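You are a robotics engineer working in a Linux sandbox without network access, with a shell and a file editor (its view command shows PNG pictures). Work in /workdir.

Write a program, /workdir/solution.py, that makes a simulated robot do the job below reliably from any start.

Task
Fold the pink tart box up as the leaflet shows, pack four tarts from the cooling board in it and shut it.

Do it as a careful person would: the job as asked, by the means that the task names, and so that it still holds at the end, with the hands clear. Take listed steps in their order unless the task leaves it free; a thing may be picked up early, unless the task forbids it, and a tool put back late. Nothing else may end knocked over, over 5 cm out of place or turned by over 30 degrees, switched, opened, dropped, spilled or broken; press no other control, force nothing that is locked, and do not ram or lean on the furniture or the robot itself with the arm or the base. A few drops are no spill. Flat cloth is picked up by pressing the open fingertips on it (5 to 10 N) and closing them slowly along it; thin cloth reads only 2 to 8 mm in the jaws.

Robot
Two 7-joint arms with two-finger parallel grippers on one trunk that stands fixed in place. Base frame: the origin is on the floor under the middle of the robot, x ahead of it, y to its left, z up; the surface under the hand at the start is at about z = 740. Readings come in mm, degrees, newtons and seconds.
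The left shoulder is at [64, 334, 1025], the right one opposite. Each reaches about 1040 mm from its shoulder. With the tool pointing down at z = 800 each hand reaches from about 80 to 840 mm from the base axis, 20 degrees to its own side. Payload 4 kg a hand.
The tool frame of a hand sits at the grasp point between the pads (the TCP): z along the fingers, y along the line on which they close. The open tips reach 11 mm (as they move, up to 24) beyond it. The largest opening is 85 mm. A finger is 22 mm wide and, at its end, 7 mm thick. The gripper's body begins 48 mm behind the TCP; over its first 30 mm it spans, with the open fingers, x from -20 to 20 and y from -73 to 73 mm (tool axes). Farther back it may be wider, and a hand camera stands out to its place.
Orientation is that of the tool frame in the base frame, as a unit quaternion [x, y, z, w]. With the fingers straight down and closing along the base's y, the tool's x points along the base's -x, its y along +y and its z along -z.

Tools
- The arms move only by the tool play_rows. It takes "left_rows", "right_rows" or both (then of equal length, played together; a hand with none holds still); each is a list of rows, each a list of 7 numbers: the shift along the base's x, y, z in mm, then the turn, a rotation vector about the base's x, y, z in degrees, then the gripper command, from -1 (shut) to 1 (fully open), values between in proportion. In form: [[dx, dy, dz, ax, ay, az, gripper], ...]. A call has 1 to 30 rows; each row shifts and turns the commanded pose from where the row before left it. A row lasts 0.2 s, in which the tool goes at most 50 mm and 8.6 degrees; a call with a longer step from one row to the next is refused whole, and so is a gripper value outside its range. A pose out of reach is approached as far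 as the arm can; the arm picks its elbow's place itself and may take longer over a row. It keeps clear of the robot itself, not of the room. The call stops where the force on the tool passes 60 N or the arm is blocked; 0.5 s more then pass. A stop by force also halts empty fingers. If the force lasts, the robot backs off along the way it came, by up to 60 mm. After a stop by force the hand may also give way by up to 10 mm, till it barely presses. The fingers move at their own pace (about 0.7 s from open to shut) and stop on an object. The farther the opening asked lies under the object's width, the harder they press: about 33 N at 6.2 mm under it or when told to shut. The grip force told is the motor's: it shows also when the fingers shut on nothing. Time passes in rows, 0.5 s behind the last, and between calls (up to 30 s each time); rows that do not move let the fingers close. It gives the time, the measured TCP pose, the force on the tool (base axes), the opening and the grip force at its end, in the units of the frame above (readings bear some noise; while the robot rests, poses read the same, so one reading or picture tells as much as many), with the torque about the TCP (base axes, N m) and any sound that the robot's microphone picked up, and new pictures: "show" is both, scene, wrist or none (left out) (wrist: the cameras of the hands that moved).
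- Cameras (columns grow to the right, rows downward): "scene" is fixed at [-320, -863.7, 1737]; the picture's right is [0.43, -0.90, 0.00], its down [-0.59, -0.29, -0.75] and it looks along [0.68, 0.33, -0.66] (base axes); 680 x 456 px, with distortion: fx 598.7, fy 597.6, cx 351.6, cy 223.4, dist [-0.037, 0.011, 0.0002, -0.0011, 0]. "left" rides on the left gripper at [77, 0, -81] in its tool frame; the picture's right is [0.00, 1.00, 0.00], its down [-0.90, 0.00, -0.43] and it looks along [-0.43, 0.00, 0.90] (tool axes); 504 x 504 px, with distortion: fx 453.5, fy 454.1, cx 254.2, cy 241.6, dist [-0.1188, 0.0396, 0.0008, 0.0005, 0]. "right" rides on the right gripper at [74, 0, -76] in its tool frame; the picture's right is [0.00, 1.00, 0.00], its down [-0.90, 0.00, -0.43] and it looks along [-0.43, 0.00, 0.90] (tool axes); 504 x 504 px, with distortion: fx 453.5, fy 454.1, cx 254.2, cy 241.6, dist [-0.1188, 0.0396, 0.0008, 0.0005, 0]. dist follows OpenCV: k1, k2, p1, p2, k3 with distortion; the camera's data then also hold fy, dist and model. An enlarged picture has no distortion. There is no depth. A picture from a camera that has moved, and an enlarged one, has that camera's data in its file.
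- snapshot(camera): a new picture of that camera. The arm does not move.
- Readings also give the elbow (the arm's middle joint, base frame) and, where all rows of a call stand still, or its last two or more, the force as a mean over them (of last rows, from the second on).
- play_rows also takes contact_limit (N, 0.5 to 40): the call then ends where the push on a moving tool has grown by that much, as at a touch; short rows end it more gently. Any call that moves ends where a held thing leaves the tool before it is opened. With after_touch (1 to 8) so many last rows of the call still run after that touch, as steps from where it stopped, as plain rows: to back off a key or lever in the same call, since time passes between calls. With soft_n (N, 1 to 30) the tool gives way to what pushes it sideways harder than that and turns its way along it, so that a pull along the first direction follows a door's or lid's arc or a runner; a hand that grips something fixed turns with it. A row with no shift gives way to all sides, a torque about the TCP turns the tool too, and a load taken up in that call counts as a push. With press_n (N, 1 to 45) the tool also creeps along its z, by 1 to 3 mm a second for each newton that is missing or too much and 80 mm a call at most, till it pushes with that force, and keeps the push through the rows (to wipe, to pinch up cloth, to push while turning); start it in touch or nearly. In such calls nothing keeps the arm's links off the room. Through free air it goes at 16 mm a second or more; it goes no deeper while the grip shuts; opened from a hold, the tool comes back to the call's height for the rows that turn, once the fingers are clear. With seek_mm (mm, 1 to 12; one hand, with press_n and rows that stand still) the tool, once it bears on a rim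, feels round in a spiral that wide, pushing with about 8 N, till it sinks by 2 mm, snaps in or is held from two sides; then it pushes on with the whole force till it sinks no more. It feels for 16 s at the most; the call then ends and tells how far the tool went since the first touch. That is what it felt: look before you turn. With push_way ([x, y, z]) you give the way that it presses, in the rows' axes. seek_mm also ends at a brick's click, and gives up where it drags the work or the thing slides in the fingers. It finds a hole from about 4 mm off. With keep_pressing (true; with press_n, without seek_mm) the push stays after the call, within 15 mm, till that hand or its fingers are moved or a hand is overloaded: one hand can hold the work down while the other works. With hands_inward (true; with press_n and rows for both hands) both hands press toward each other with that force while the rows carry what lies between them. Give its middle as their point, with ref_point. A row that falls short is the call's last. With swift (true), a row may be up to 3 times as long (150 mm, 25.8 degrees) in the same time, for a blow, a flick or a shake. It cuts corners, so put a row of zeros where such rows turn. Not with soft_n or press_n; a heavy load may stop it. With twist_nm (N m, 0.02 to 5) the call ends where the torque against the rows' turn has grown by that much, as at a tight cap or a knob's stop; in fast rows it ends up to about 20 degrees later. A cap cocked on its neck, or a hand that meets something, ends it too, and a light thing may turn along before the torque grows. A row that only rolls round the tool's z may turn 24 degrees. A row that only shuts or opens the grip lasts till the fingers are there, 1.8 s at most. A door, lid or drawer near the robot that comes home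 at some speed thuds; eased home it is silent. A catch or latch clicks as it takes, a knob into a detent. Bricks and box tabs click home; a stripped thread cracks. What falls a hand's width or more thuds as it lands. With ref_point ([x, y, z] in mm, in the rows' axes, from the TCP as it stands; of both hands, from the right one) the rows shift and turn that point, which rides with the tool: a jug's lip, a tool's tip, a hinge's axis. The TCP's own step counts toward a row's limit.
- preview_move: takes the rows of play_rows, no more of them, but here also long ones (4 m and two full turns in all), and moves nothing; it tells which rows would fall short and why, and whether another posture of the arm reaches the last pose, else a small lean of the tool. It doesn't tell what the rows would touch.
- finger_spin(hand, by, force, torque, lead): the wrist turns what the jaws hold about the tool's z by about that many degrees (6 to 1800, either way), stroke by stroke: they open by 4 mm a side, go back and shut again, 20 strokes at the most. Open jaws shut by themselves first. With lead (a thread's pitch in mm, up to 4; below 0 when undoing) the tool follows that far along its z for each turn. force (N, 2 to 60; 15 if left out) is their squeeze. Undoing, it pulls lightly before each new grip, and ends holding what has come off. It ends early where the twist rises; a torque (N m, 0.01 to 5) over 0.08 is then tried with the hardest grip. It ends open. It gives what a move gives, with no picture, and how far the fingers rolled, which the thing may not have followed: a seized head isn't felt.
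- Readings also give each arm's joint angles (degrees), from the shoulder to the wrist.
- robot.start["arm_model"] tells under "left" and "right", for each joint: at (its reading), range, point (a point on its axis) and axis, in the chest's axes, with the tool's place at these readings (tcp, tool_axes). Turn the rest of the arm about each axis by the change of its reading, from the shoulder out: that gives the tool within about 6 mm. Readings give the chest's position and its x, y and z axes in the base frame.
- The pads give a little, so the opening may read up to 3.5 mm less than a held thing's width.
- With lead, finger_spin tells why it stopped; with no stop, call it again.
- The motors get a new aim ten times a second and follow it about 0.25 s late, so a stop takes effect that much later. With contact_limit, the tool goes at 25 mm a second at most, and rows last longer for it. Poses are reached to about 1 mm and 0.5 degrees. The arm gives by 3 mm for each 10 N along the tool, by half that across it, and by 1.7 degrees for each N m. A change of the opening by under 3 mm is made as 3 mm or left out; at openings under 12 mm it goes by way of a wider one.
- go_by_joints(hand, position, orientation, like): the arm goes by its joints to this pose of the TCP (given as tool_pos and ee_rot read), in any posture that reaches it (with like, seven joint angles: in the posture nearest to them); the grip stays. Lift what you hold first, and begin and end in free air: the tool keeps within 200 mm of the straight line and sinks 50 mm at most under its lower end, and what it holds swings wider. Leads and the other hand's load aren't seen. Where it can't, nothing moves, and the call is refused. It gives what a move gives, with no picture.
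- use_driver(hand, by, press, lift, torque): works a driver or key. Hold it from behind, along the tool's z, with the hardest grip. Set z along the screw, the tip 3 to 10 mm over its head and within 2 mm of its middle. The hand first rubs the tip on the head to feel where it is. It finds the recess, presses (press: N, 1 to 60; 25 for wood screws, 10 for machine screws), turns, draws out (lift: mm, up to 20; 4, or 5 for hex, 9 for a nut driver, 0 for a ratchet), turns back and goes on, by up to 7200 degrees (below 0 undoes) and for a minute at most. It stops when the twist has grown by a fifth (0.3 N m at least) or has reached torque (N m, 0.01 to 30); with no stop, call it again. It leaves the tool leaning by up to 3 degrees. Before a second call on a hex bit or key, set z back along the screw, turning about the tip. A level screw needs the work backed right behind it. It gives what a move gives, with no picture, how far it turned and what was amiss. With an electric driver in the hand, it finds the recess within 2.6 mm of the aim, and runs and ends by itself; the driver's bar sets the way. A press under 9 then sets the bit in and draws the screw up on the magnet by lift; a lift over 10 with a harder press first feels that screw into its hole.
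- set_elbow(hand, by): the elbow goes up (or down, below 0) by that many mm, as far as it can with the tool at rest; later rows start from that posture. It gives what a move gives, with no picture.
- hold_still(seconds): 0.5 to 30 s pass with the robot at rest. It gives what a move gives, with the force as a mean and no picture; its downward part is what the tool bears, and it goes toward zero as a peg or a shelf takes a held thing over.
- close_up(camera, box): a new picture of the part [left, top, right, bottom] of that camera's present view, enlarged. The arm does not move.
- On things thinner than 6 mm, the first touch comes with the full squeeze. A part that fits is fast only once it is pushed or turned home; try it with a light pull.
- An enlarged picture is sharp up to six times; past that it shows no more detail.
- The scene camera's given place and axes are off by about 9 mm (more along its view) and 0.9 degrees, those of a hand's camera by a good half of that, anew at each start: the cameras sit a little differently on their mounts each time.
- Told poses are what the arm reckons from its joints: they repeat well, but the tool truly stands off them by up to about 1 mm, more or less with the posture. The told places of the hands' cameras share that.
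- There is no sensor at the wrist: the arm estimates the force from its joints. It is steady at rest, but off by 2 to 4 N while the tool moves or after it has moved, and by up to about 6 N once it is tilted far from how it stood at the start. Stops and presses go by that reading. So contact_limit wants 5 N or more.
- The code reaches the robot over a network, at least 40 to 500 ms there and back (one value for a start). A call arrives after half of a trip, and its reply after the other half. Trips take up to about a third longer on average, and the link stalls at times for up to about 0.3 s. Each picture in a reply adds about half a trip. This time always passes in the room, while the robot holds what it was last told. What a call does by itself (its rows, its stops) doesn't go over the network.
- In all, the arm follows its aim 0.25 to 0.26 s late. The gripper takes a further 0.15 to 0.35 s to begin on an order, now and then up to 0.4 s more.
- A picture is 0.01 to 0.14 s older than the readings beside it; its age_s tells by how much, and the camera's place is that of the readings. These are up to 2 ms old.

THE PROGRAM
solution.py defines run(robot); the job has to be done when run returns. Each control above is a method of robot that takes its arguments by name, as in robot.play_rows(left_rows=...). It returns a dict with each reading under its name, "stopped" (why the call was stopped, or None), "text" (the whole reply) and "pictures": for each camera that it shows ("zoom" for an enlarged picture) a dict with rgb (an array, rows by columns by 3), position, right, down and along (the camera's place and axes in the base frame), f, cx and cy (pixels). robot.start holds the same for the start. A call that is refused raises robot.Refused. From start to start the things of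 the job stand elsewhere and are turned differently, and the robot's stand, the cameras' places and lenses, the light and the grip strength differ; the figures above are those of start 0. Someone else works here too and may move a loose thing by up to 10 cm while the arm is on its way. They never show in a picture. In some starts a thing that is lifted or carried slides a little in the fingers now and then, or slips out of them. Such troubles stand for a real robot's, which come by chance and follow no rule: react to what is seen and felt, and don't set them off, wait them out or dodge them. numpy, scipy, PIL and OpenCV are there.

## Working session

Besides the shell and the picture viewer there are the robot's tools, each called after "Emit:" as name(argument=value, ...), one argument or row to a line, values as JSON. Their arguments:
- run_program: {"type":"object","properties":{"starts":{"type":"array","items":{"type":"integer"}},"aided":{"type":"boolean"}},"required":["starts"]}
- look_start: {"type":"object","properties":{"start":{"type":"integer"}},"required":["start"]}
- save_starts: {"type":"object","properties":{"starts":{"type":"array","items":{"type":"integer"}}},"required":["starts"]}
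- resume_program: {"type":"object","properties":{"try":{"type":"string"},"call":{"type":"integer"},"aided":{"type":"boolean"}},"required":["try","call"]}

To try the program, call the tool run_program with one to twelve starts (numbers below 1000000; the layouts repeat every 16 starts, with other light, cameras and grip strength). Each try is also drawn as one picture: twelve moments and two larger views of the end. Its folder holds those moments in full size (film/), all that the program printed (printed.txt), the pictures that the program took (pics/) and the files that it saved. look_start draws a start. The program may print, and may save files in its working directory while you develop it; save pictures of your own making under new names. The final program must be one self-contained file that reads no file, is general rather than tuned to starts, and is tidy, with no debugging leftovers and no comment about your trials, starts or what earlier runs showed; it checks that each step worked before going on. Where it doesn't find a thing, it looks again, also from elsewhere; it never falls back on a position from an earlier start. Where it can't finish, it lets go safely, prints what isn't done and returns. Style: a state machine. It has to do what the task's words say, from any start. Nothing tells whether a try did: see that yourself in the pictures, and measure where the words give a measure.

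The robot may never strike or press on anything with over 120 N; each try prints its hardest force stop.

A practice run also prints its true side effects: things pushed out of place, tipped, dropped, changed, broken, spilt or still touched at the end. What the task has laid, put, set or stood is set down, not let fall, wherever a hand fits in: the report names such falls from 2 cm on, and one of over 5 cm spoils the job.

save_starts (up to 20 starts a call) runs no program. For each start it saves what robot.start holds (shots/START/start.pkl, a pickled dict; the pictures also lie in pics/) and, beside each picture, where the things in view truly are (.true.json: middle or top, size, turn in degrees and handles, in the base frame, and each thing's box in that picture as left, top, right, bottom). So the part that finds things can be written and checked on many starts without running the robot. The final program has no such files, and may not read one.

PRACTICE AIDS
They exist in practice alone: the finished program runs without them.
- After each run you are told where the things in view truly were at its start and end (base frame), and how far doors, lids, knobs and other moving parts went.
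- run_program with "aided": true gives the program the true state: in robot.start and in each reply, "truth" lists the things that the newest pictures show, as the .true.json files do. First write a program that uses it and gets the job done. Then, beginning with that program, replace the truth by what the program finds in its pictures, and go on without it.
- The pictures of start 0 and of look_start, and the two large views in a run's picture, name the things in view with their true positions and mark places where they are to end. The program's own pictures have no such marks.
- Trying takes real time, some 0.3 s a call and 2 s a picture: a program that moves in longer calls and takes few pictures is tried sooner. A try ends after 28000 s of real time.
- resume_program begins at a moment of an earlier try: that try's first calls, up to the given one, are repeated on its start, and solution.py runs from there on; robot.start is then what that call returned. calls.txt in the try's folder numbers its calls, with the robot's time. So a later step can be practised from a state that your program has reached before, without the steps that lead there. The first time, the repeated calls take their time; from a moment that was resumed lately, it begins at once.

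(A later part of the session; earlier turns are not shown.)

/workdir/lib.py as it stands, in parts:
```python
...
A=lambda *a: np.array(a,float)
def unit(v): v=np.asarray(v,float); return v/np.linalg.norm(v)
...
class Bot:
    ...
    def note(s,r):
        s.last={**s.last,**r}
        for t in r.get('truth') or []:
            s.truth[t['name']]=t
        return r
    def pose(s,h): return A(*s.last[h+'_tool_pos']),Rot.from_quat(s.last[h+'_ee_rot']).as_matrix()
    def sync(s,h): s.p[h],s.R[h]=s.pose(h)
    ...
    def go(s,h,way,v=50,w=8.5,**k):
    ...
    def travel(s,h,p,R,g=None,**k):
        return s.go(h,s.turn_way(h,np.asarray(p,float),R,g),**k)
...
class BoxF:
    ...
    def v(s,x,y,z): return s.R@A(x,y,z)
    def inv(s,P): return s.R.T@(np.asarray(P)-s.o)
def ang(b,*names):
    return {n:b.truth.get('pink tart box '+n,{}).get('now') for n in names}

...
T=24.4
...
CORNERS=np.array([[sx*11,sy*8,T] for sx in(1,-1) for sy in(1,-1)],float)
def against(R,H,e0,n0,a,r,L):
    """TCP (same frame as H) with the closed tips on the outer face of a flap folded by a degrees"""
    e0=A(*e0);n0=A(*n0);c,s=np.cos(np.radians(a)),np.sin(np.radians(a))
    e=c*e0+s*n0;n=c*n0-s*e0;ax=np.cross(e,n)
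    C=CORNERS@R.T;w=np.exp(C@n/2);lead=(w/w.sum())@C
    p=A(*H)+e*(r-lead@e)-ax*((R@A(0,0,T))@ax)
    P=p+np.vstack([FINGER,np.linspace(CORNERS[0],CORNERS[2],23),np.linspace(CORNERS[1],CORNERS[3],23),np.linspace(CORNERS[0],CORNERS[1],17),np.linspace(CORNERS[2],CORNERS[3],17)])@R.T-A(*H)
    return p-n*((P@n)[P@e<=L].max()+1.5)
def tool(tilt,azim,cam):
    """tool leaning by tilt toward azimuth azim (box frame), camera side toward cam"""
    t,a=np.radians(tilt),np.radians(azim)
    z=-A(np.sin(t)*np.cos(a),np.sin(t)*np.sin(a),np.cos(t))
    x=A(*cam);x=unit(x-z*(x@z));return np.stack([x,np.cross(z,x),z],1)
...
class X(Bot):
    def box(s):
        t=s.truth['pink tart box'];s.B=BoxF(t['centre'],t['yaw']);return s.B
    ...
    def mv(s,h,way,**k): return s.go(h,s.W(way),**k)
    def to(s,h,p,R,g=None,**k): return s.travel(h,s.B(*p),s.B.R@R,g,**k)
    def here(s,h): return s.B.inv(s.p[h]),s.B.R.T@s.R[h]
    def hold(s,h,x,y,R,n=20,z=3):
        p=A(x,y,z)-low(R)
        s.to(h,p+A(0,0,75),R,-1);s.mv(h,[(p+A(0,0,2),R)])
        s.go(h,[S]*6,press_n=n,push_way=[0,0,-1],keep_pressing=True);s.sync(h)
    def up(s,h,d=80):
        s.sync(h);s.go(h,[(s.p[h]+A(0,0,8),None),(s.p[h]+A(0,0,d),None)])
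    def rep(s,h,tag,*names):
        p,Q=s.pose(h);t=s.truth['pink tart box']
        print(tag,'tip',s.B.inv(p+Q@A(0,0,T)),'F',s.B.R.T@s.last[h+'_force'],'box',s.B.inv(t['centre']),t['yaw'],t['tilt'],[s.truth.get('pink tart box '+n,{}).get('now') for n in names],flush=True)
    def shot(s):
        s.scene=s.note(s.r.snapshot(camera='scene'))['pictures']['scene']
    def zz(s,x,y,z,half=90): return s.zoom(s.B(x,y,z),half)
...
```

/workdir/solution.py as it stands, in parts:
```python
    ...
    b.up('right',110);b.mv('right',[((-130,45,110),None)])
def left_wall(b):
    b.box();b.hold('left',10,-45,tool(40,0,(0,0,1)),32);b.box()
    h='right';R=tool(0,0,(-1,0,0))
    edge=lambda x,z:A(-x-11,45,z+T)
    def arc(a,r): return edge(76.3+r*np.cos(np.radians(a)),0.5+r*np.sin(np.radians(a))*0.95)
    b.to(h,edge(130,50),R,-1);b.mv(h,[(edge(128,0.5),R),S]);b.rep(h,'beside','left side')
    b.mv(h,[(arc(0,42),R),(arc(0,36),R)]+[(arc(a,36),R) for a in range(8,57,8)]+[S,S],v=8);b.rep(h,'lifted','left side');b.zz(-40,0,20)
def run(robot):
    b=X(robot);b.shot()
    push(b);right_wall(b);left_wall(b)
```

View /workdir/v/s.png

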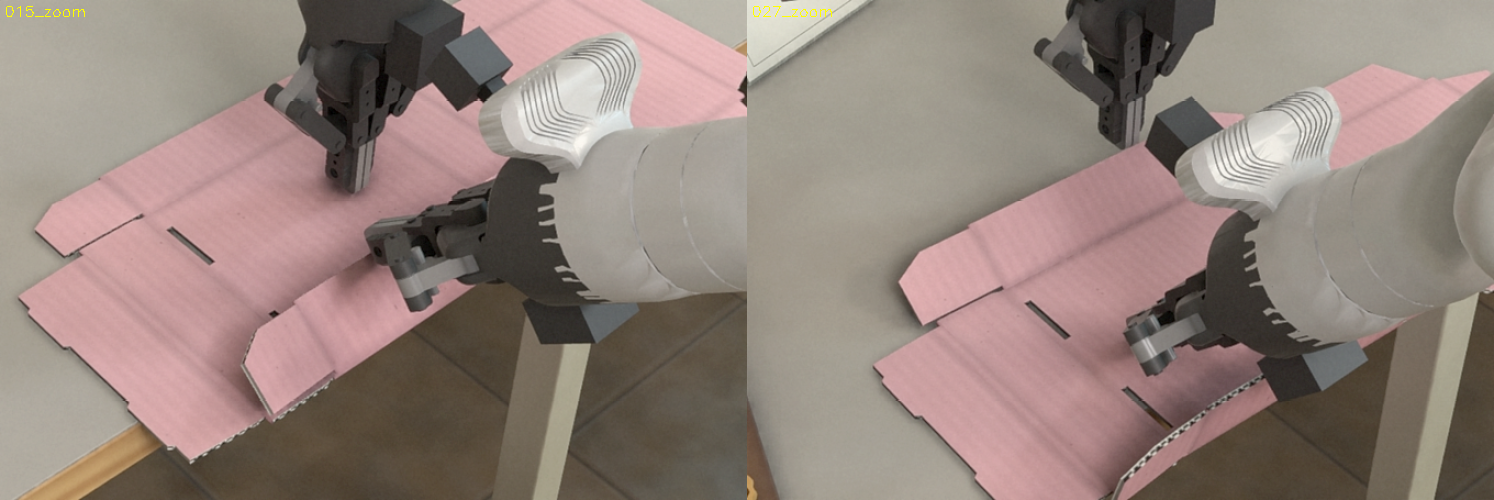

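```bash
cd /workdir
python3 - <<'EOF'
import re
s=open('lib.py').read()
s=s.replace("""    def to(s,h,p,R,g=None,**k): return s.travel(h,s.B(*p),s.B.R@R,g,**k)""","""    def to(s,h,p,R,g=None,**k):
        r=s.travel(h,s.B(*p),s.B.R@R,g,**k);s.sync(h);return r""")
s=s.replace("""(s.p[h]+A(0,0,d),None)])
""","""(s.p[h]+A(0,0,d),None)]);s.sync(h)
""")
open('lib.py','w').write(s)
s=open('solution.py').read()
i=s.index('def left_wall')
s=s[:i]+'''def left_wall(b):
    b.box();b.hold('left',10,-35,tool(40,0,(0,0,1)),32);b.box()
    h='right';R=tool(0,0,(-1,0,0))
    edge=lambda x,z:A(-x-11,0,z+T)
    def arc(a,d): return edge(76.3+44*np.cos(np.radians(a))-d,-0.5+44*np.sin(np.radians(a))-a/15)
    b.to(h,edge(128,30),R,-1);b.mv(h,[(edge(128,0),R),S]);b.rep(h,'beside','left side')
    b.mv(h,[(arc(0,1),R),(arc(0,7),R)]+[(arc(a,7),R) for a in range(8,49,8)]+[S,S],v=8);b.rep(h,'lifted','left side')
    b.mv(h,[(edge(128,30),R),(edge(128,8)+A(0,45,0),R)]);b.rep(h,'off','left side')
    b.box()
    at=lambda a:against(R,(-76.3,45,1.5),(-1,0,0),(0,0,1),a,37,44)
    way=[(arc(a,3)+A(0,45,-7),R) for a in range(24,73,8)]
    b.mv(h,way+[(at(a),R) for a in range(92,125,8)]+[S,S],v=10);b.rep(h,'peak','left side','left back ear')
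    def off(a0): b.mv(h,[(at(a),R) for a in range(a0,91,-10)]+[(edge(115,30)+A(0,45,0),R),S]);b.rep(h,'rest','left side','left back ear')
    off(120)
    for top,t in((124,0),(124,8),(140,0),(155,0),(175,0)):
        b.mv(h,[(at(a),R) for a in np.linspace(92,top,9)]+[S,S],v=10)
        if t:b.note(b.r.hold_still(seconds=t))
        b.rep(h,'peak','left side','left back ear','left front ear');off(top-5)
    b.zz(-40,0,20)
def run(robot):
    b=X(robot);b.shot()
    left_wall(b)
'''
open('solution.py','w').write(s)
EOF
```

```text
(no output)
```

Emit:
resume_program(
  try="018_start4",
  call=14,
  aided=true,
)

```text
start 4: the program ran to its end; ended at 87 s after 22 calls; force stops 0; side effects: tart box is still touched; picture: runs/019_start4/film.png
truly, at the start (base frame, mm): pink tart box middle [597.0, -400.0, 741.0], turned 146.0 degrees; tart middle [779.0, -252.0, 759.0], turned -81.0 degrees; pink tart box inside top [596.0, -401.0, 743.0], turned 146.0 degrees; tart middle [815.0, -327.0, 759.0], turned -44.0 degrees; tart middle [743.0, -177.0, 759.0], turned -118.0 degrees; tart middle [707.0, -102.0, 759.0], turned -155.0 degrees; pink tart box lid middle [484.0, -566.0, 741.0], turned to 0.0 degrees (shut 90.0, open 0.0); pink tart box left lid wing middle [556.0, -618.0, 741.0], turned to 0.0 degrees (shut 90.0, open 0.0); pink tart box lid flap middle [431.0, -643.0, 741.0], turned to 0.0 degrees (shut 90.0, open 0.0); pink tart box right lid wing middle [409.0, -519.0, 741.0], turned to 0.0 degrees (shut 90.0, open 0.0); pink tart box back wall middle [539.0, -485.0, 741.0], turned to -0.0 degrees (shut 90.0, open 0.0); pink tart box left back ear middle [621.0, -540.0, 741.0], turned to 0.0 degrees (shut 90.0, open 0.0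); pink tart box right back ear middle [459.0, -430.0, 741.0], turned to 0.0 degrees (shut 90.0, open 0.0); crate end middle [287.0, -731.0, 810.0], turned -135.0 degrees; tart box leaflet middle [754.0, -706.0, 873.0], turned -119.0 degrees; pink tart box left side middle [679.0, -455.0, 741.0], turned to 0.0 degrees (shut 90.0, open 0.0)
truly, at the end (base frame, mm): pink tart box middle [476.0, -293.0, 741.0], turned 134.0 degrees; tart middle [779.0, -252.0, 759.0], turned -81.0 degrees; tart middle [815.0, -327.0, 759.0], turned -44.0 degrees; tart middle [743.0, -177.0, 759.0], turned -118.0 degrees; tart middle [707.0, -102.0, 759.0], turned -155.0 degrees; pink tart box left back ear middle [470.0, -427.0, 762.0], turned to -35.7 degrees (shut 90.0, open 0.0); pink tart box left side middle [530.0, -348.0, 763.0], turned to 86.6 degrees (shut 90.0, open 0.0); pink tart box right side middle [418.0, -234.0, 762.0], turned to 74.1 degrees (shut 90.0, open 0.0); pink tart box front wall middle [549.0, -220.0, 741.0], turned to 0.1 degrees (shut 90.0, open 0.0); pink tart box right front ear middle [491.0, -159.0, 761.0], turned to -5.1 degrees (shut 90.0, open 0.0); pink tart box wall top middle [567.0, -203.0, 742.0], turned to -0.0 degrees (shut 90.0, open 0.0); pink tart box inner wall middle [584.0, -186.0, 742.0], turned to -0.0 degrees (shut 90.0, open 0.0); pink tart box left front ear middle [613.0, -289.0, 762.0], turned to -35.7 degrees (shut 90.0, open 0.0); pink tart box back wall middle [402.0, -365.0, 742.0], turned to 0.2 degrees (shut 90.0, open 0.0); pink tart box left lid wing middle [392.0, -499.0, 742.0], turned to -0.0 degrees (shut 90.0, open 0.0); pink tart box lid middle [332.0, -434.0, 742.0], turned to -0.2 degrees (shut 90.0, open 0.0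)
truly, parts that move: pink tart box lid turns from 90 (shut) to 0 (open) degrees: 0 at the start, -0.2 to 0 on the way, -0.2 at the end; pink tart box left lid wing turns from 90 (shut) to 0 (open) degrees: 0 at the start, 0 to 0 on the way, -0 at the end; pink tart box lid flap turns from 90 (shut) to 0 (open) degrees: 0 at the start, 0 to 0 on the way, 0 at the end; pink tart box right lid wing turns from 90 (shut) to 0 (open) degrees: 0 at the start, 0 to 0 on the way, 0 at the end; pink tart box back wall turns from 90 (shut) to 0 (open) degrees: -0 at the start, -0 to 0.3 on the way, 0.2 at the end; pink tart box left back ear turns from 90 (shut) to 0 (open) degrees: 0 at the start, -68.2 to 0.1 on the way, -35.7 at the end; pink tart box right back ear turns from 90 (shut) to 0 (open) degrees: 0 at the start, -17.9 to 0 on the way, -5.2 at the end; pink tart box left side turns from 90 (shut) to 0 (open) degrees: 0 at the start, -0.1 to 158.9 on the way, 86.6 at the end
beside tip [-138.7    0.8   -0.6] F [-1.8 -0.8 -0.5] box [-0.7  0.7  1. ] 135.0 0 [0.3]
lifted tip [-116.4    0.4   32.1] F [-10.5   0.7   0.6] box [-0.7  0.7  1. ] 135.0 0 [49.2]
off tip [-139.2   45.2    7.4] F [-0.8 -0.3  0.3] box [-0.7  0.7  1. ] 135.0 0 [20.7]
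peak tip [-71.1  45.   33.4] F [-6.4  1.3  1. ] box [0. 0. 1.] 135.0 0 [118.9, 0.1]
rest tip [-126.5   45.4   29.5] F [-1.7 -0.1 -0.6] box [0. 0. 1.] 135.0 0 [60.5, 0.1]
peak tip [-69.7  45.   32.9] F [-5.7  1.3  0.7] box [-0.7  0.7  1. ] 135.0 0 [121.9, 0.1, 0.0]
rest tip [-126.8   45.4   29.1] F [-0.8 -0.1  0.1] box [-1.4 -0.   1. ] 135.0 0 [65.1, 0.1]
peak tip [-70.   44.9  32.8] F [-5.   0.8  0.6] box [-1.4 -0.   1. ] 135.0 0 [122.3, 0.1, 0.0]
rest tip [-126.4   45.4   28.7] F [-2.5 -0.6  0.8] box [-1.4 -0.   1. ] 135.0 0 [72.0, 0.1]
peak tip [-63.1  44.9  27.3] F [-7.4  1.3  4.7] box [-2.1  0.7  1. ] 135.0 0 [136.0, -2.9, -2.9]
rest tip [-126.7   45.    28.5] F [-1.6  0.3 -0.7] box [-2.1  0.7  1. ] 135.0 0 [76.0, -1.2]
peak tip [-59.6  44.6  24. ] F [-7.4  3.  11.5] box [-2.1  0.7  1. ] 135.0 0 [143.4, -18.3, -18.4]
rest tip [-127.    45.2   28.7] F [-1.1 -0.4 -0.9] box [-2.1  0.7  1. ] 135.0 0 [80.3, -6.3]
peak tip [-54.9  44.6  15.4] F [-13.6  -0.   11.7] box [-2.1  0.7  1. ] 135.0 0 [158.9, -68.2, -68.3]
rest tip [-126.9   45.5   28.2] F [-0.3 -1.1 -0.1] box [-2.8 -0.   1. ] 134.0 0 [86.6, -35.7]
```

```bash
cd /workdir && python3 - <<'EOF'
s=open('solution.py').read()
i=s.index("    way=[(arc(a,3)")
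s=s[:i]+'''    way=[(arc(a,3)+A(0,45,-7),R) for a in range(24,73,8)]
    b.mv(h,way,v=10)
    def off(a0): b.mv(h,[(at(a),R) for a in range(a0,91,-10)]+[(edge(115,30)+A(0,45,0),R),S]);b.rep(h,'rest','left side','left back ear')
    for top,t in((131,2),(131,4),(131,8),(131,30)):
        b.mv(h,[(at(a),R) for a in np.linspace(92,top,7)],v=10)
        b.note(b.r.hold_still(seconds=t))
        b.rep(h,'peak','left side','left back ear','left front ear');off(top-5)
    b.note(b.r.hold_still(seconds=15));b.rep(h,'later','left side')
    b.up(h,40)
def ear(b,sx,sy,side,tops):
    h='right';R=tool(0,0,(-1,0,0));b.box()
    name=('right' if sx>0 else 'left')+(' back' if sy>0 else ' front')+' ear'
    z=22
    hx=sx*(76.3+32/np.tan(np.radians(side)))
    L=50 if sy>0 else 57
    at=lambda a:against(R,(hx,sy*78.5,z),(0,sy,0),(-sx,0,0),a,L-16,L)
    b.to(h,at(-25)+A(0,0,45),R,-1);b.mv(h,[(at(-25),R)]);last=-20
    for top,t in tops:
        b.mv(h,[(at(a),R) for a in np.linspace(last,top,int((top-last)/10)+2)],v=12)
        b.note(b.r.hold_still(seconds=t));b.rep(h,'peak',name,name.split()[0]+' side')
        if top==tops[-1][0]: b.zz(0,0,20)
        b.mv(h,[(at(a),R) for a in np.linspace(top,40,8)],v=15);last=40;b.rep(h,'rest',name,name.split()[0]+' side')
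    b.up(h,50)
def run(robot):
    b=X(robot);b.shot()
    left_wall(b)
    ear(b,-1,1,78,[(100,3),(130,3),(130,8),(150,5)])
'''
open('solution.py','w').write(s)
EOF
```

```text
(no output)
```

Emit:
resume_program(
  try="018_start4",
  call=14,
  aided=true,
)

```text
start 4: the program ran to its end; ended at 178 s after 39 calls; force stops 0; side effects: tart box is still touched; picture: runs/020_start4/film.png
truly, at the start (base frame, mm): pink tart box middle [597.0, -400.0, 741.0], turned 146.0 degrees; tart middle [779.0, -252.0, 759.0], turned -81.0 degrees; pink tart box inside top [596.0, -401.0, 743.0], turned 146.0 degrees; tart middle [815.0, -327.0, 759.0], turned -44.0 degrees; tart middle [743.0, -177.0, 759.0], turned -118.0 degrees; tart middle [707.0, -102.0, 759.0], turned -155.0 degrees; pink tart box lid middle [484.0, -566.0, 741.0], turned to 0.0 degrees (shut 90.0, open 0.0); pink tart box left lid wing middle [556.0, -618.0, 741.0], turned to 0.0 degrees (shut 90.0, open 0.0); pink tart box lid flap middle [431.0, -643.0, 741.0], turned to 0.0 degrees (shut 90.0, open 0.0); pink tart box right lid wing middle [409.0, -519.0, 741.0], turned to 0.0 degrees (shut 90.0, open 0.0); pink tart box back wall middle [539.0, -485.0, 741.0], turned to -0.0 degrees (shut 90.0, open 0.0); pink tart box left back ear middle [621.0, -540.0, 741.0], turned to 0.0 degrees (shut 90.0, open 0.0); pink tart box right back ear middle [459.0, -430.0, 741.0], turned to 0.0 degrees (shut 90.0, open 0.0); crate end middle [287.0, -731.0, 810.0], turned -135.0 degrees; tart box leaflet middle [754.0, -706.0, 873.0], turned -119.0 degrees; pink tart box left side middle [679.0, -455.0, 741.0], turned to 0.0 degrees (shut 90.0, open 0.0)
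truly, at the end (base frame, mm): pink tart box middle [477.0, -295.0, 741.0], turned 135.0 degrees; tart middle [779.0, -252.0, 759.0], turned -81.0 degrees; pink tart box inside top [476.0, -297.0, 743.0], turned 135.0 degrees; tart middle [815.0, -327.0, 759.0], turned -44.0 degrees; tart middle [743.0, -177.0, 759.0], turned -118.0 degrees; tart middle [707.0, -102.0, 759.0], turned -155.0 degrees; pink tart box right side middle [419.0, -237.0, 762.0], turned to 74.0 degrees (shut 90.0, open 0.0); pink tart box front wall middle [551.0, -223.0, 741.0], turned to 0.1 degrees (shut 90.0, open 0.0); pink tart box right front ear middle [493.0, -161.0, 761.0], turned to -5.1 degrees (shut 90.0, open 0.0); pink tart box left back ear middle [473.0, -437.0, 742.0], turned to 0.1 degrees (shut 90.0, open 0.0); pink tart box wall top middle [569.0, -205.0, 742.0], turned to -0.0 degrees (shut 90.0, open 0.0); pink tart box inner wall middle [586.0, -188.0, 742.0], turned to -0.0 degrees (shut 90.0, open 0.0); pink tart box left lid wing middle [394.0, -502.0, 742.0], turned to -0.0 degrees (shut 90.0, open 0.0); pink tart box left side middle [546.0, -365.0, 741.0], turned to 0.0 degrees (shut 90.0, open 0.0); pink tart box back wall middle [404.0, -368.0, 741.0], turned to 0.1 degrees (shut 90.0, open 0.0); pink tart box left front ear middle [621.0, -291.0, 742.0], turned to 0.0 degrees (shut 90.0, open 0.0)
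truly, parts that move: pink tart box lid turns from 90 (shut) to 0 (open) degrees: 0 at the start, -0.2 to 0 on the way, -0.1 at the end; pink tart box left lid wing turns from 90 (shut) to 0 (open) degrees: 0 at the start, 0 to 0 on the way, -0 at the end; pink tart box lid flap turns from 90 (shut) to 0 (open) degrees: 0 at the start, 0 to 0 on the way, 0 at the end; pink tart box right lid wing turns from 90 (shut) to 0 (open) degrees: 0 at the start, 0 to 0 on the way, 0 at the end; pink tart box back wall turns from 90 (shut) to 0 (open) degrees: -0 at the start, -0 to 0.1 on the way, 0.1 at the end; pink tart box left back ear turns from 90 (shut) to 0 (open) degrees: 0 at the start, 0 to 0.1 on the way, 0.1 at the end; pink tart box right back ear turns from 90 (shut) to 0 (open) degrees: 0 at the start, -5.2 to 0 on the way, -5.1 at the end; pink tart box left side turns from 90 (shut) to 0 (open) degrees: 0 at the start, 0 to 0.3 on the way, 0 at the end
beside tip [-138.5    1.     0.4] F [-2.  -1.1  0.8] box [-1.4 -0.   1. ] 135.0 0 [0.3]
lifted tip [-109.6    0.6   29.6] F [-1.1  0.8 -0.3] box [-1.4 -0.   1. ] 135.0 0 [-0.0]
off tip [-139.6   45.4    7.5] F [-1.6  0.4 -1.2] box [-1.4 -0.   1. ] 135.0 0 [-0.0]
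peak tip [-64.4  45.1  30.1] F [-1.3  0.8  1.7] box [-1.4 -0.   1. ] 135.0 0 [-0.0, 0.1, 0.0]
rest tip [-126.    45.3   29.5] F [-1.6 -0.1  0.3] box [-1.4 -0.   1. ] 135.0 0 [-0.0, 0.1]
peak tip [-64.3  45.1  30.5] F [-2.1  0.1  0.1] box [-2.1  0.7  1. ] 135.0 0 [-0.0, 0.1, 0.0]
rest tip [-126.1   45.3   29.6] F [-1.2  0.2  1.6] box [-2.1  0.7  1. ] 135.0 0 [-0.0, 0.1]
peak tip [-64.4  45.3  30.3] F [-2.1  0.2 -0.1] box [-2.8 -0.   1. ] 135.0 0 [-0.0, 0.1, 0.0]
rest tip [-125.6   45.3   29.7] F [-1.1  0.8 -0.6] box [-2.8 -0.   1. ] 135.0 0 [-0.0, 0.1]
peak tip [-64.   45.1  29.8] F [-1.1  0.9  1.8] box [-4.2 -0.   1. ] 135.0 0 [0.0, 0.1, 0.0]
rest tip [-126.3   45.    29.2] F [-2.2 -0.9  0.6] box [-4.2 -0.   1. ] 135.0 0 [0.0, 0.1]
later tip [-125.9   44.7   29.4] F [-2.3 -0.5  0.5] box [-4.9  0.7  1. ] 135.0 0 [0.0]
peak tip [-36.7 111.7  21.7] F [-1.4  0.1  0.4] box [0. 0. 1.] 135.0 0 [0.1, 0.0]
rest tip [-89.  125.6  21.5] F [-1.2  0.1  0.1] box [0. 0. 1.] 135.0 0 [0.1, 0.0]
peak tip [-33.7  80.   21.9] F [-1.3 -0.4 -0.6] box [0. 0. 1.] 135.0 0 [0.1, 0.0]
rest tip [-88.2 125.5  21.2] F [ 0.1 -0.9  0.4] box [0. 0. 1.] 135.0 0 [0.1, 0.0]
peak tip [-33.6  80.5  21.3] F [-2.3 -0.2 -0.3] box [0. 0. 1.] 135.0 0 [0.1, 0.0]
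rest tip [-88.7 126.2  21.7] F [-2.3 -0.1 -1.4] box [0. 0. 1.] 135.0 0 [0.1, 0.0]
peak tip [-46.3  62.5  21.4] F [-1.8  0.8  0.8] box [0. 0. 1.] 135.0 0 [0.1, 0.0]
rest tip [-88.4 126.2  21.9] F [-2.4  0.7 -0.1] box [0. 0. 1.] 135.0 0 [0.1, 0.0]
```

```bash
cd /workdir && python3 - <<'EOF'
s=open('lib.py').read()
s=s.replace("""        s.go(h,[S]*6,press_n=n,push_way=[0,0,-1],keep_pressing=True);s.sync(h)
""","""        f0=s.F(h)
        s.go(h,[S]*6,press_n=n,push_way=[0,0,-1],keep_pressing=True)
        f=s.F(h)-f0;d=s.B.v(f[0],f[1],0)*0.35
        s.go(h,[(s.p[h]+d,None),S,S],press_n=n,push_way=[0,0,-1],keep_pressing=True);s.sync(h)
        print('hold',h,f,s.F(h)-f0)
    def F(s,h): return s.B.R.T@A(*s.last[h+'_force'])
""")
open('lib.py','w').write(s)
s=open('solution.py').read()
i=s.index("    def arc(a,d)");j=s.index("    b.mv(h,[(edge(128,30),R),(edge(128,8)")
s=s[:i]+'''    def arc(a,d): return edge(76.3+44*np.cos(np.radians(a))-d,z0-1+44*np.sin(np.radians(a))-a/15)
    b.to(h,edge(128,8),R,-1);f0=b.F(h)
    b.go(h,[S]*3,press_n=5,push_way=[0,0,-1]);b.rep(h,'table')
    z0=b.B.inv(b.pose(h)[0])[2]-T
    b.mv(h,[(b.here(h)[0]+A(0,0,4),None)]);b.sync(h);b.rep(h,'clear')
    b.mv(h,[(edge(128,z0-1),R),(arc(0,1),R),(arc(0,7),R),S],v=5);b.rep(h,'loaded','left side')
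    b.mv(h,[(arc(a,7),R) for a in (3,7,12,18,24,32,40,48)]+[S],v=8);b.rep(h,'lifted','left side')
'''+s[j:]
open('solution.py','w').write(s)
EOF
```

```text
(no output)
```

Emit:
resume_program(
  try="018_start4",
  call=14,
  aided=true,
)

```text
start 4: the program ran to its end; ended at 182 s after 42 calls; force stops 0; side effects: tart box is still touched; picture: runs/021_start4/film.png
truly, at the start (base frame, mm): pink tart box middle [597.0, -400.0, 741.0], turned 146.0 degrees; tart middle [779.0, -252.0, 759.0], turned -81.0 degrees; pink tart box inside top [596.0, -401.0, 743.0], turned 146.0 degrees; tart middle [815.0, -327.0, 759.0], turned -44.0 degrees; tart middle [743.0, -177.0, 759.0], turned -118.0 degrees; tart middle [707.0, -102.0, 759.0], turned -155.0 degrees; pink tart box lid middle [484.0, -566.0, 741.0], turned to 0.0 degrees (shut 90.0, open 0.0); pink tart box left lid wing middle [556.0, -618.0, 741.0], turned to 0.0 degrees (shut 90.0, open 0.0); pink tart box lid flap middle [431.0, -643.0, 741.0], turned to 0.0 degrees (shut 90.0, open 0.0); pink tart box right lid wing middle [409.0, -519.0, 741.0], turned to 0.0 degrees (shut 90.0, open 0.0); pink tart box back wall middle [539.0, -485.0, 741.0], turned to -0.0 degrees (shut 90.0, open 0.0); pink tart box left back ear middle [621.0, -540.0, 741.0], turned to 0.0 degrees (shut 90.0, open 0.0); pink tart box right back ear middle [459.0, -430.0, 741.0], turned to 0.0 degrees (shut 90.0, open 0.0); crate end middle [287.0, -731.0, 810.0], turned -135.0 degrees; tart box leaflet middle [754.0, -706.0, 873.0], turned -119.0 degrees; pink tart box left side middle [679.0, -455.0, 741.0], turned to 0.0 degrees (shut 90.0, open 0.0)
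truly, at the end (base frame, mm): pink tart box middle [475.0, -292.0, 741.0], turned 135.0 degrees; tart middle [779.0, -252.0, 759.0], turned -81.0 degrees; pink tart box inside top [474.0, -294.0, 743.0], turned 135.0 degrees; tart middle [815.0, -327.0, 759.0], turned -44.0 degrees; tart middle [743.0, -177.0, 759.0], turned -118.0 degrees; tart middle [707.0, -102.0, 759.0], turned -155.0 degrees; pink tart box right side middle [417.0, -234.0, 762.0], turned to 74.0 degrees (shut 90.0, open 0.0); pink tart box front wall middle [549.0, -220.0, 741.0], turned to 0.1 degrees (shut 90.0, open 0.0); pink tart box right front ear middle [490.0, -158.0, 761.0], turned to -5.1 degrees (shut 90.0, open 0.0); pink tart box left back ear middle [471.0, -434.0, 742.0], turned to 0.1 degrees (shut 90.0, open 0.0); pink tart box wall top middle [566.0, -202.0, 742.0], turned to -0.0 degrees (shut 90.0, open 0.0); pink tart box inner wall middle [584.0, -185.0, 742.0], turned to -0.0 degrees (shut 90.0, open 0.0); pink tart box left lid wing middle [393.0, -499.0, 742.0], turned to -0.0 degrees (shut 90.0, open 0.0); pink tart box left side middle [544.0, -362.0, 742.0], turned to 0.1 degrees (shut 90.0, open 0.0); pink tart box back wall middle [402.0, -365.0, 741.0], turned to 0.1 degrees (shut 90.0, open 0.0); pink tart box left front ear middle [619.0, -288.0, 742.0], turned to 0.0 degrees (shut 90.0, open 0.0)
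truly, parts that move: pink tart box lid turns from 90 (shut) to 0 (open) degrees: 0 at the start, -0.2 to 0 on the way, -0.1 at the end; pink tart box left lid wing turns from 90 (shut) to 0 (open) degrees: 0 at the start, 0 to 0 on the way, -0 at the end; pink tart box lid flap turns from 90 (shut) to 0 (open) degrees: 0 at the start, 0 to 0 on the way, 0 at the end; pink tart box right lid wing turns from 90 (shut) to 0 (open) degrees: 0 at the start, 0 to 0 on the way, 0 at the end; pink tart box back wall turns from 90 (shut) to 0 (open) degrees: -0 at the start, -0 to 0.1 on the way, 0.1 at the end; pink tart box left back ear turns from 90 (shut) to 0 (open) degrees: 0 at the start, 0 to 0.1 on the way, 0.1 at the end; pink tart box right back ear turns from 90 (shut) to 0 (open) degrees: 0 at the start, -5.2 to 0 on the way, -5.1 at the end; pink tart box left side turns from 90 (shut) to 0 (open) degrees: 0 at the start, 0 to 1.7 on the way, 0.1 at the end
hold left [13.  -2.  30.1] [ 6.4 -0.8 30. ]
table tip [-138.4    0.1    2.1] F [-0.3 -0.   0.5] box [0. 0. 1.] 135.0 0 []
clear tip [-137.7    0.3    7.1] F [-0.6  0.5  0. ] box [0. 0. 1.] 135.0 0 []
loaded tip [-129.5   -0.4    1.8] F [-7.2  1.1 -0.7] box [0. 0. 1.] 135.0 0 [1.7]
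lifted tip [-110.6   -0.3   29.9] F [-1.3  0.3 -1.3] box [0. 0. 1.] 135.0 0 [0.1]
off tip [-139.6   44.6    6.7] F [-0.2  0.6  1.3] box [0. 0. 1.] 135.0 0 [0.1]
peak tip [-65.5  44.5  29.7] F [-1.5  0.6  1.6] box [0. 0. 1.] 135.0 0 [0.1, 0.1, 0.0]
rest tip [-127.    45.3   28.4] F [-1.3 -0.5 -0.4] box [0. 0. 1.] 135.0 0 [0.1, 0.1]
peak tip [-65.4  44.6  29.4] F [-1.4 -0.3  0. ] box [0. 0. 1.] 135.0 0 [0.1, 0.1, 0.0]
rest tip [-126.9   45.4   28.8] F [-1.4 -0.  -0.3] box [0. 0. 1.] 135.0 0 [0.1, 0.1]
peak tip [-64.9  44.8  28.9] F [-3.  -0.6  0.2] box [0. 0. 1.] 135.0 0 [0.1, 0.1, 0.0]
rest tip [-127.    45.    28.6] F [ 0.1 -0.8  0. ] box [0. 0. 1.] 135.0 0 [0.1, 0.1]
peak tip [-64.8  44.6  28.8] F [-2.7 -0.3  1.4] box [-1.4 -0.   1. ] 135.0 0 [0.1, 0.1, 0.0]
rest tip [-127.    45.    28.3] F [-0.2  0.4  1.4] box [-1.4 -0.   1. ] 135.0 0 [0.1, 0.1]
later tip [-126.8   44.8   28.5] F [-0.4  0.5  1.3] box [-1.4 -0.   1. ] 135.0 0 [0.1]
peak tip [-37.  110.8  21.5] F [-2.6 -1.3  1.9] box [0. 0. 1.] 135.0 0 [0.1, 0.1]
rest tip [-88.6 124.9  21.6] F [-1.9 -0.1 -1.6] box [0. 0. 1.] 135.0 0 [0.1, 0.1]
peak tip [-33.3  79.4  21.4] F [-1.6 -0.2  0.5] box [0. 0. 1.] 135.0 0 [0.1, 0.1]
rest tip [-88.5 124.7  21.5] F [-2.6  0.8  0.1] box [0. 0. 1.] 135.0 0 [0.1, 0.1]
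peak tip [-33.7  79.1  21.3] F [-1.1  1.2 -0.3] box [0. 0. 1.] 135.0 0 [0.1, 0.1]
rest tip [-88.8 124.6  21.6] F [-0.4 -0.6 -2.6] box [0. 0. 1.] 135.0 0 [0.1, 0.1]
peak tip [-46.6  61.   21.8] F [-0.6  0.3 -0.7] box [0. 0. 1.] 135.0 0 [0.1, 0.1]
rest tip [-89.  124.5  21.9] F [-0.7  1.6  0.9] box [0. 0. 1.] 135.0 0 [0.1, 0.1]
```

```bash
cd /workdir && python3 - <<'EOF'
s=open('solution.py').read()
i=s.index("    b.to(h,edge(128,8)");j=s.index("    b.mv(h,[(edge(128,z0-1)")
s=s[:i]+'''    b.to(h,edge(128,8),R,-1);f0=b.F(h)
    b.mv(h,[(edge(128,-3),R),S],v=6);b.rep(h,'table')
    z0=b.B.inv(b.pose(h)[0])[2]-T
'''+s[j:]
s=s.replace("b.rep(h,'lifted','left side')\n","b.rep(h,'lifted','left side')\n    assert ang(b,'left side')['left side']>20\n")
open('solution.py','w').write(s)
EOF
```

```text
(no output)
```

Emit:
resume_program(
  try="018_start4",
  call=14,
  aided=true,
)

```text
start 4: the program ran to its end; ended at 181 s after 41 calls; force stops 0; side effects: tart box is still touched; picture: runs/022_start4/film.png
truly, at the start (base frame, mm): pink tart box middle [597.0, -400.0, 741.0], turned 146.0 degrees; tart middle [779.0, -252.0, 759.0], turned -81.0 degrees; pink tart box inside top [596.0, -401.0, 743.0], turned 146.0 degrees; tart middle [815.0, -327.0, 759.0], turned -44.0 degrees; tart middle [743.0, -177.0, 759.0], turned -118.0 degrees; tart middle [707.0, -102.0, 759.0], turned -155.0 degrees; pink tart box lid middle [484.0, -566.0, 741.0], turned to 0.0 degrees (shut 90.0, open 0.0); pink tart box left lid wing middle [556.0, -618.0, 741.0], turned to 0.0 degrees (shut 90.0, open 0.0); pink tart box lid flap middle [431.0, -643.0, 741.0], turned to 0.0 degrees (shut 90.0, open 0.0); pink tart box right lid wing middle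 [409.0, -519.0, 741.0], turned to 0.0 degrees (shut 90.0, open 0.0); pink tart box back wall middle [539.0, -485.0, 741.0], turned to -0.0 degrees (shut 90.0, open 0.0); pink tart box left back ear middle [621.0, -540.0, 741.0], turned to 0.0 degrees (shut 90.0, open 0.0); pink tart box right back ear middle [459.0, -430.0, 741.0], turned to 0.0 degrees (shut 90.0, open 0.0); crate end middle [287.0, -731.0, 810.0], turned -135.0 degrees; tart box leaflet middle [754.0, -706.0, 873.0], turned -119.0 degrees; pink tart box left side middle [679.0, -455.0, 741.0], turned to 0.0 degrees (shut 90.0, open 0.0)
truly, at the end (base frame, mm): pink tart box middle [475.0, -292.0, 741.0], turned 134.0 degrees; tart middle [779.0, -252.0, 759.0], turned -81.0 degrees; pink tart box inside top [474.0, -293.0, 743.0], turned 134.0 degrees; tart middle [815.0, -327.0, 759.0], turned -44.0 degrees; tart middle [743.0, -177.0, 759.0], turned -118.0 degrees; tart middle [707.0, -102.0, 759.0], turned -155.0 degrees; pink tart box right side middle [417.0, -233.0, 762.0], turned to 74.0 degrees (shut 90.0, open 0.0); pink tart box front wall middle [549.0, -220.0, 741.0], turned to 0.1 degrees (shut 90.0, open 0.0); pink tart box left back ear middle [458.0, -396.0, 770.0], turned to 75.5 degrees (shut 90.0, open 0.0); pink tart box right front ear middle [491.0, -158.0, 761.0], turned to -5.1 degrees (shut 90.0, open 0.0); pink tart box wall top middle [567.0, -202.0, 742.0], turned to -0.0 degrees (shut 90.0, open 0.0); pink tart box left side middle [534.0, -353.0, 761.0], turned to 67.3 degrees (shut 90.0, open 0.0); pink tart box inner wall middle [584.0, -185.0, 742.0], turned to -0.0 degrees (shut 90.0, open 0.0); pink tart box left lid wing middle [390.0, -498.0, 742.0], turned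 to -0.0 degrees (shut 90.0, open 0.0); pink tart box left front ear middle [609.0, -279.0, 761.0], turned to 0.0 degrees (shut 90.0, open 0.0); pink tart box back wall middle [401.0, -364.0, 741.0], turned to 0.1 degrees (shut 90.0, open 0.0)
truly, parts that move: pink tart box lid turns from 90 (shut) to 0 (open) degrees: 0 at the start, -0.2 to 0 on the way, -0.1 at the end; pink tart box left lid wing turns from 90 (shut) to 0 (open) degrees: 0 at the start, 0 to 0 on the way, -0 at the end; pink tart box lid flap turns from 90 (shut) to 0 (open) degrees: 0 at the start, 0 to 0 on the way, 0 at the end; pink tart box right lid wing turns from 90 (shut) to 0 (open) degrees: 0 at the start, 0 to 0 on the way, 0 at the end; pink tart box back wall turns from 90 (shut) to 0 (open) degrees: -0 at the start, -0 to 0.1 on the way, 0.1 at the end; pink tart box left back ear turns from 90 (shut) to 0 (open) degrees: 0 at the start, 0 to 130 on the way, 75.5 at the end; pink tart box right back ear turns from 90 (shut) to 0 (open) degrees: 0 at the start, -5.2 to 0 on the way, -5.1 at the end; pink tart box left side turns from 90 (shut) to 0 (open) degrees: 0 at the start, 0 to 130.3 on the way, 67.3 at the end
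hold left [12.8 -1.9 31.1] [ 6.  -0.5 30.3]
table tip [-138.1   -0.3   -0.6] F [0.9 0.4 4.6] box [0. 0. 1.] 135.0 0 []
loaded tip [-130.5    0.6   -0.2] F [-9.8  0.1  0.3] box [0. 0. 1.] 135.0 0 [0.7]
lifted tip [-117.2    0.7   31.3] F [-12.4   2.8   2.7] box [0. 0. 1.] 135.0 0 [47.5]
off tip [-138.8   44.9    7.8] F [-1.9 -2.3  0.2] box [0. 0. 1.] 135.0 0 [19.4]
peak tip [-65.8  45.3  31.5] F [-4.7  1.2  1.1] box [0. 0. 1.] 135.0 0 [127.5, 0.1, 0.0]
rest tip [-125.7   45.    29.9] F [-0.8 -0.1  0.1] box [-0.7  0.7  1. ] 135.0 0 [70.6, 0.1]
peak tip [-64.7  45.3  30.8] F [-6.8  0.6  0.4] box [-1.4 -0.   1. ] 135.0 0 [129.6, 0.1, 0.0]
rest tip [-125.5   45.5   29. ] F [-1.8 -0.   0.8] box [-1.4 -0.   1. ] 135.0 0 [75.9, 0.1]
peak tip [-64.4  45.1  31. ] F [-4.   1.2  2. ] box [-1.4 -0.   1. ] 135.0 0 [130.0, 0.1, 0.0]
rest tip [-125.3   45.1   29.7] F [-1.3 -0.6  0.4] box [-1.4 -0.   1. ] 135.0 0 [77.1, 0.1]
peak tip [-64.3  45.4  30.8] F [-4.7  0.3  1.1] box [-1.4 -0.   1. ] 134.0 0 [130.3, 0.1, 0.0]
rest tip [-124.8   45.4   28.8] F [-1.7  0.7  0. ] box [-1.4 -0.   1. ] 134.0 0 [77.4, 0.1]
later tip [-124.8   45.2   29.3] F [-1.6  1.   0.2] box [-1.4 -0.   1. ] 134.0 0 [77.4]
peak tip [-35.6 111.4  21.6] F [-3.8  1.8 -1.1] box [0. 0. 1.] 134.0 0 [66.8, 83.9]
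rest tip [-87.9 126.2  22.9] F [-0.4  1.3  0.5] box [-0.7  0.7  1. ] 134.0 0 [36.0, 73.8]
peak tip [-32.5  80.5  23.1] F [-1.1  1.5 -0.3] box [-1.4 -0.   1. ] 134.0 0 [103.5, 72.5]
rest tip [-87.8 125.3  22.7] F [-1.8  0.  -1.2] box [-1.4 -0.   1. ] 134.0 0 [57.9, 72.4]
peak tip [-33.   80.4  22.3] F [-1.5  1.2  0. ] box [-1.4 -0.   1. ] 134.0 0 [103.7, 71.3]
rest tip [-87.9 126.   22.9] F [-2.  -0.4 -1. ] box [-1.4 -0.   1. ] 134.0 0 [60.8, 71.3]
peak tip [-45.9  62.8  22.5] F [-1.1  0.3 -0.5] box [-1.4 -0.   1. ] 134.0 0 [129.8, 67.4]
rest tip [-88.1 125.5  22.5] F [-1.5  0.3  1.2] box [-1.4 -0.   1. ] 134.0 0 [75.5, 67.3]
```

```bash
cd /workdir
python3 - <<'EOF'
s=open('lib.py').read()
s=s.replace("def against(R,H,e0,n0,a,r,L):","def against(R,H,e0,n0,a,r,L,top=999):")
s=s.replace("[P@e<=L].max()","[(P@e<=L)&(P[:,2]<=top)].max()")
open('lib.py','w').write(s)
EOF
cat > stages.py <<'EOF'
from lib import *
V=tool(0,0,(-1,0,0))
def A_(b,n): return b.truth['pink tart box '+n]['now']
def push(b):
    B=b.box();h='right';R=V
    b.to(h,(-145,55,60),R,1);b.mv(h,[((-145,55,12.0),R),((-129,55,12),R)])
    n=unit(A(1,-1,0));d=B.o@n-690/2**.5
    b.B=BoxF(B.o-n*(d-45),135)
    b.mv(h,[((-131.3,55,12),R),S,((-140,55,60),R,-1)],v=10);b.rep(h,'pushed');b.box()
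def right_wall(b):
    b.box();b.hold('right',-25,20,V,28);b.box()
    h='left';R=tool(50,0,(0,0,1))
    at=lambda a:against(R,(76.3,-10,1.5),(1,0,0),(0,0,1),a,36,44)
    b.to(h,at(0)+A(50,0,100),R,-1);b.mv(h,[(at(-10)+A(35,0,0),R),(at(-10),R)])
    b.mv(h,[(at(a),R) for a in np.linspace(0,136,18)],v=9);b.note(b.r.hold_still(seconds=6));b.rep(h,'peak','right side','right back ear')
    b.mv(h,[(at(a),R) for a in range(120,59,-20)]+[(at(60)+A(40,0,80),R)]);b.rep(h,'rest','right side')
    b.up('right',110);b.mv('right',[((-130,45,110),None)])
def left_wall(b):
    b.box();b.hold('left',10,-45,tool(40,0,(0,0,1)),32);b.box()
    h='right';R=V
    edge=lambda x,z:A(-x-11,-10,z+T)
    def arc(a,d): return edge(76.3+44*np.cos(np.radians(a))-d,z0-1+44*np.sin(np.radians(a))-a/15)
    b.to(h,edge(128,8),R,-1)
    b.mv(h,[(edge(128,-3),R),S],v=6)
    z0=b.B.inv(b.pose(h)[0])[2]-T
    b.mv(h,[(edge(128,z0-1),R),(arc(0,1),R),(arc(0,7),R),S],v=5);b.rep(h,'loaded','left side')
    b.mv(h,[(arc(a,7),R) for a in (3,7,12,18,24,32,40,48)]+[S],v=8);b.rep(h,'lifted','left side')
    assert A_(b,'left side')>20
    b.mv(h,[(edge(128,30),R),(edge(128,8)+A(0,45,0),R)]);b.box()
    at=lambda a:against(R,(-76.3,35,1.5),(-1,0,0),(0,0,1),a,37,44)
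    b.mv(h,[(arc(a,3)+A(0,45,-7),R) for a in range(24,73,8)]+[(at(a),R) for a in np.linspace(92,132,7)],v=10)
    b.note(b.r.hold_still(seconds=6));b.rep(h,'peak','left side','left back ear')
    b.mv(h,[(at(a),R) for a in (115,95)]+[(at(95)+A(-25,0,50),R)]);b.rep(h,'rest','left side')
def ear(b,sx,sy,top=145,R=V):
    h='right';b.box()
    sd=('right' if sx>0 else 'left');name=sd+(' back' if sy>0 else ' front')+' ear'
    side=A_(b,sd+' side');z=17
    hx=sx*(76.3+z/np.tan(np.radians(side)))
    L=50 if sy>0 else 57
    at=lambda a:against(R,(hx,sy*78.5,z),(0,sy,0),(-sx,0,0),a,L-12,L,44-z)
    b.to(h,at(-25)+A(0,0,45),R,-1);b.mv(h,[(at(-25),R)]+[(at(a),R) for a in np.linspace(-10,top,16)],v=20)
    b.note(b.r.hold_still(seconds=5));b.rep(h,'peak',name,sd+' side')
    b.mv(h,[(at(a),R) for a in np.linspace(top,60,6)[1:]]+[(at(60)+A(0,0,50),R)]);b.rep(h,'rest',name,sd+' side')
def ears(b):
    ear(b,-1,1);ear(b,1,1,R=tool(0,0,(-1,0,0)))
    b.mv('right',[((-110,100,110),None)])
    b.up('left',40);b.box();b.hold('left',10,45,tool(40,0,(0,0,1)),32)
    b.mv('right',[((-110,-100,110),None)])
    ear(b,-1,-1);ear(b,1,-1);b.zz(0,0,20,110)
EOF
cat > solution.py <<'EOF'
import sys
sys.path.insert(0,'/workdir')
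from stages import *
def run(robot):
    b=X(robot);b.shot()
    push(b);right_wall(b);left_wall(b);ears(b)
EOF
```

```text
(no output)
```

Emit:
run_program(
  starts=[4],
  aided=true,
)

```text
start 4: the program ran to its end; ended at 131 s after 51 calls; force stops 0; side effects: tart box is still touched; picture: runs/023_start4/film.png
truly, at the start (base frame, mm): pink tart box middle [597.0, -400.0, 741.0], turned 146.0 degrees; tart middle [779.0, -252.0, 759.0], turned -81.0 degrees; pink tart box inside top [596.0, -401.0, 743.0], turned 146.0 degrees; tart middle [815.0, -327.0, 759.0], turned -44.0 degrees; tart middle [743.0, -177.0, 759.0], turned -118.0 degrees; tart middle [707.0, -102.0, 759.0], turned -155.0 degrees; pink tart box lid middle [484.0, -566.0, 741.0], turned to 0.0 degrees (shut 90.0, open 0.0); pink tart box left lid wing middle [556.0, -618.0, 741.0], turned to 0.0 degrees (shut 90.0, open 0.0); pink tart box lid flap middle [431.0, -643.0, 741.0], turned to 0.0 degrees (shut 90.0, open 0.0); pink tart box right lid wing middle [409.0, -519.0, 741.0], turned to 0.0 degrees (shut 90.0, open 0.0); pink tart box back wall middle [539.0, -485.0, 741.0], turned to -0.0 degrees (shut 90.0, open 0.0); pink tart box left back ear middle [621.0, -540.0, 741.0], turned to 0.0 degrees (shut 90.0, open 0.0); pink tart box right back ear middle [459.0, -430.0, 741.0], turned to 0.0 degrees (shut 90.0, open 0.0); crate end middle [287.0, -731.0, 810.0], turned -135.0 degrees; tart box leaflet middle [754.0, -706.0, 873.0], turned -119.0 degrees; pink tart box left side middle [679.0, -455.0, 741.0], turned to 0.0 degrees (shut 90.0, open 0.0)
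truly, at the end (base frame, mm): pink tart box middle [470.0, -293.0, 741.0], turned 136.0 degrees; tart middle [779.0, -252.0, 759.0], turned -81.0 degrees; pink tart box inside top [469.0, -295.0, 743.0], turned 136.0 degrees; tart middle [815.0, -327.0, 759.0], turned -44.0 degrees; tart middle [743.0, -177.0, 759.0], turned -118.0 degrees; tart middle [707.0, -102.0, 759.0], turned -155.0 degrees; pink tart box right back ear middle [368.0, -314.0, 768.0], turned to 71.3 degrees (shut 90.0, open 0.0); pink tart box back wall middle [398.0, -368.0, 741.0], turned to 0.3 degrees (shut 90.0, open 0.0); pink tart box right front ear middle [488.0, -195.0, 769.0], turned to 80.2 degrees (shut 90.0, open 0.0); pink tart box right side middle [411.0, -236.0, 762.0], turned to 75.0 degrees (shut 90.0, open 0.0); pink tart box left back ear middle [456.0, -395.0, 769.0], turned to 80.2 degrees (shut 90.0, open 0.0); pink tart box front wall middle [542.0, -219.0, 742.0], turned to 0.0 degrees (shut 90.0, open 0.0); pink tart box wall top middle [560.0, -201.0, 742.0], turned to -0.0 degrees (shut 90.0, open 0.0); pink tart box left side middle [530.0, -352.0, 762.0], turned to 71.4 degrees (shut 90.0, open 0.0); pink tart box inner wall middle [577.0, -184.0, 742.0], turned to -0.0 degrees (shut 90.0, open 0.0); pink tart box left front ear middle [569.0, -275.0, 770.0], turned to 82.5 degrees (shut 90.0, open 0.0)
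truly, parts that move: pink tart box lid turns from 90 (shut) to 0 (open) degrees: 0 at the start, -0.2 to 0 on the way, -0.2 at the end; pink tart box left lid wing turns from 90 (shut) to 0 (open) degrees: 0 at the start, 0 to 0 on the way, 0 at the end; pink tart box lid flap turns from 90 (shut) to 0 (open) degrees: 0 at the start, 0 to 0 on the way, 0 at the end; pink tart box right lid wing turns from 90 (shut) to 0 (open) degrees: 0 at the start, 0 to 0 on the way, -0 at the end; pink tart box back wall turns from 90 (shut) to 0 (open) degrees: -0 at the start, -0 to 0.3 on the way, 0.3 at the end; pink tart box left back ear turns from 90 (shut) to 0 (open) degrees: 0 at the start, 0 to 138.5 on the way, 80.2 at the end; pink tart box right back ear turns from 90 (shut) to 0 (open) degrees: 0 at the start, 0 to 135.2 on the way, 71.3 at the end; pink tart box left side turns from 90 (shut) to 0 (open) degrees: 0 at the start, -0.1 to 127.4 on the way, 71.4 at the end
pushed tip [-139.9   55.1   36.2] F [ 0.4  0.1 -2.5] box [-1.  12.7  2. ] 136.0 0 []
hold right [ 5.5  6.4 29.7] [ 3.1  3.6 30.5]
peak tip [48.7 -9.3 35.1] F [ 1.9 -2.4 -1.3] box [0. 0. 1.] 136.0 0 [130.4, 0.0]
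rest tip [142.2  -9.7 103.6] F [-1.7 -1.1 -1.4] box [0. 0. 1.] 136.0 0 [76.1]
hold left [11.8 -2.3 32.2] [ 5.1 -0.7 31.5]
loaded tip [-130.2   -9.    -0.4] F [-10.2   0.5   1. ] box [0. 0. 1.] 136.0 0 [0.4]
lifted tip [-116.6   -8.6   31.4] F [-11.6   0.8   2.6] box [0. 0. 1.] 136.0 0 [47.9]
peak tip [-66.   35.6  30.3] F [-5.1  0.5  1.6] box [0. 0. 1.] 135.0 0 [127.4, 0.1]
rest tip [-110.4   35.3   87.8] F [-1.8  0.4  0.2] box [0. 0. 1.] 135.0 0 [74.1]
peak tip [-45.2  57.2  16.6] F [-0.4 -0.3  1.2] box [-0.7  0.7  1. ] 135.0 0 [138.3, 72.8]
rest tip [-61.5 109.8  66. ] F [-1.6 -0.8 -0.1] box [-0.7  0.7  1. ] 135.0 0 [80.3, 72.7]
peak tip [42.8 59.5 16.7] F [-7.8  6.7  2.4] box [-0.7 -0.7  1. ] 135.0 0 [135.2, 74.9]
rest tip [ 61.3 109.9  66.7] F [-3.3 -0.4 -1.2] box [-0.7 -0.7  1. ] 135.0 0 [78.5, 74.4]
hold left [11.7 -2.5 30.3] [ 5.6 -1.5 29.9]
peak tip [-41.5 -51.4  16.2] F [-2.1  0.3 -0.2] box [0. 0. 1.] 136.0 0 [141.5, 71.4]
rest tip [ -55.4 -113.1   66.2] F [-2.   0.6 -0.1] box [0. 0. 1.] 136.0 0 [82.5, 71.4]
peak tip [ 39.  -52.5  18.3] F [-3.3 -2.5  1.5] box [0. 0. 1.] 136.0 0 [137.9, 75.2]
rest tip [  54.9 -112.7   67.3] F [-0.4  0.4  0.7] box [0. 0. 1.] 136.0 0 [80.2, 75.0]
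```

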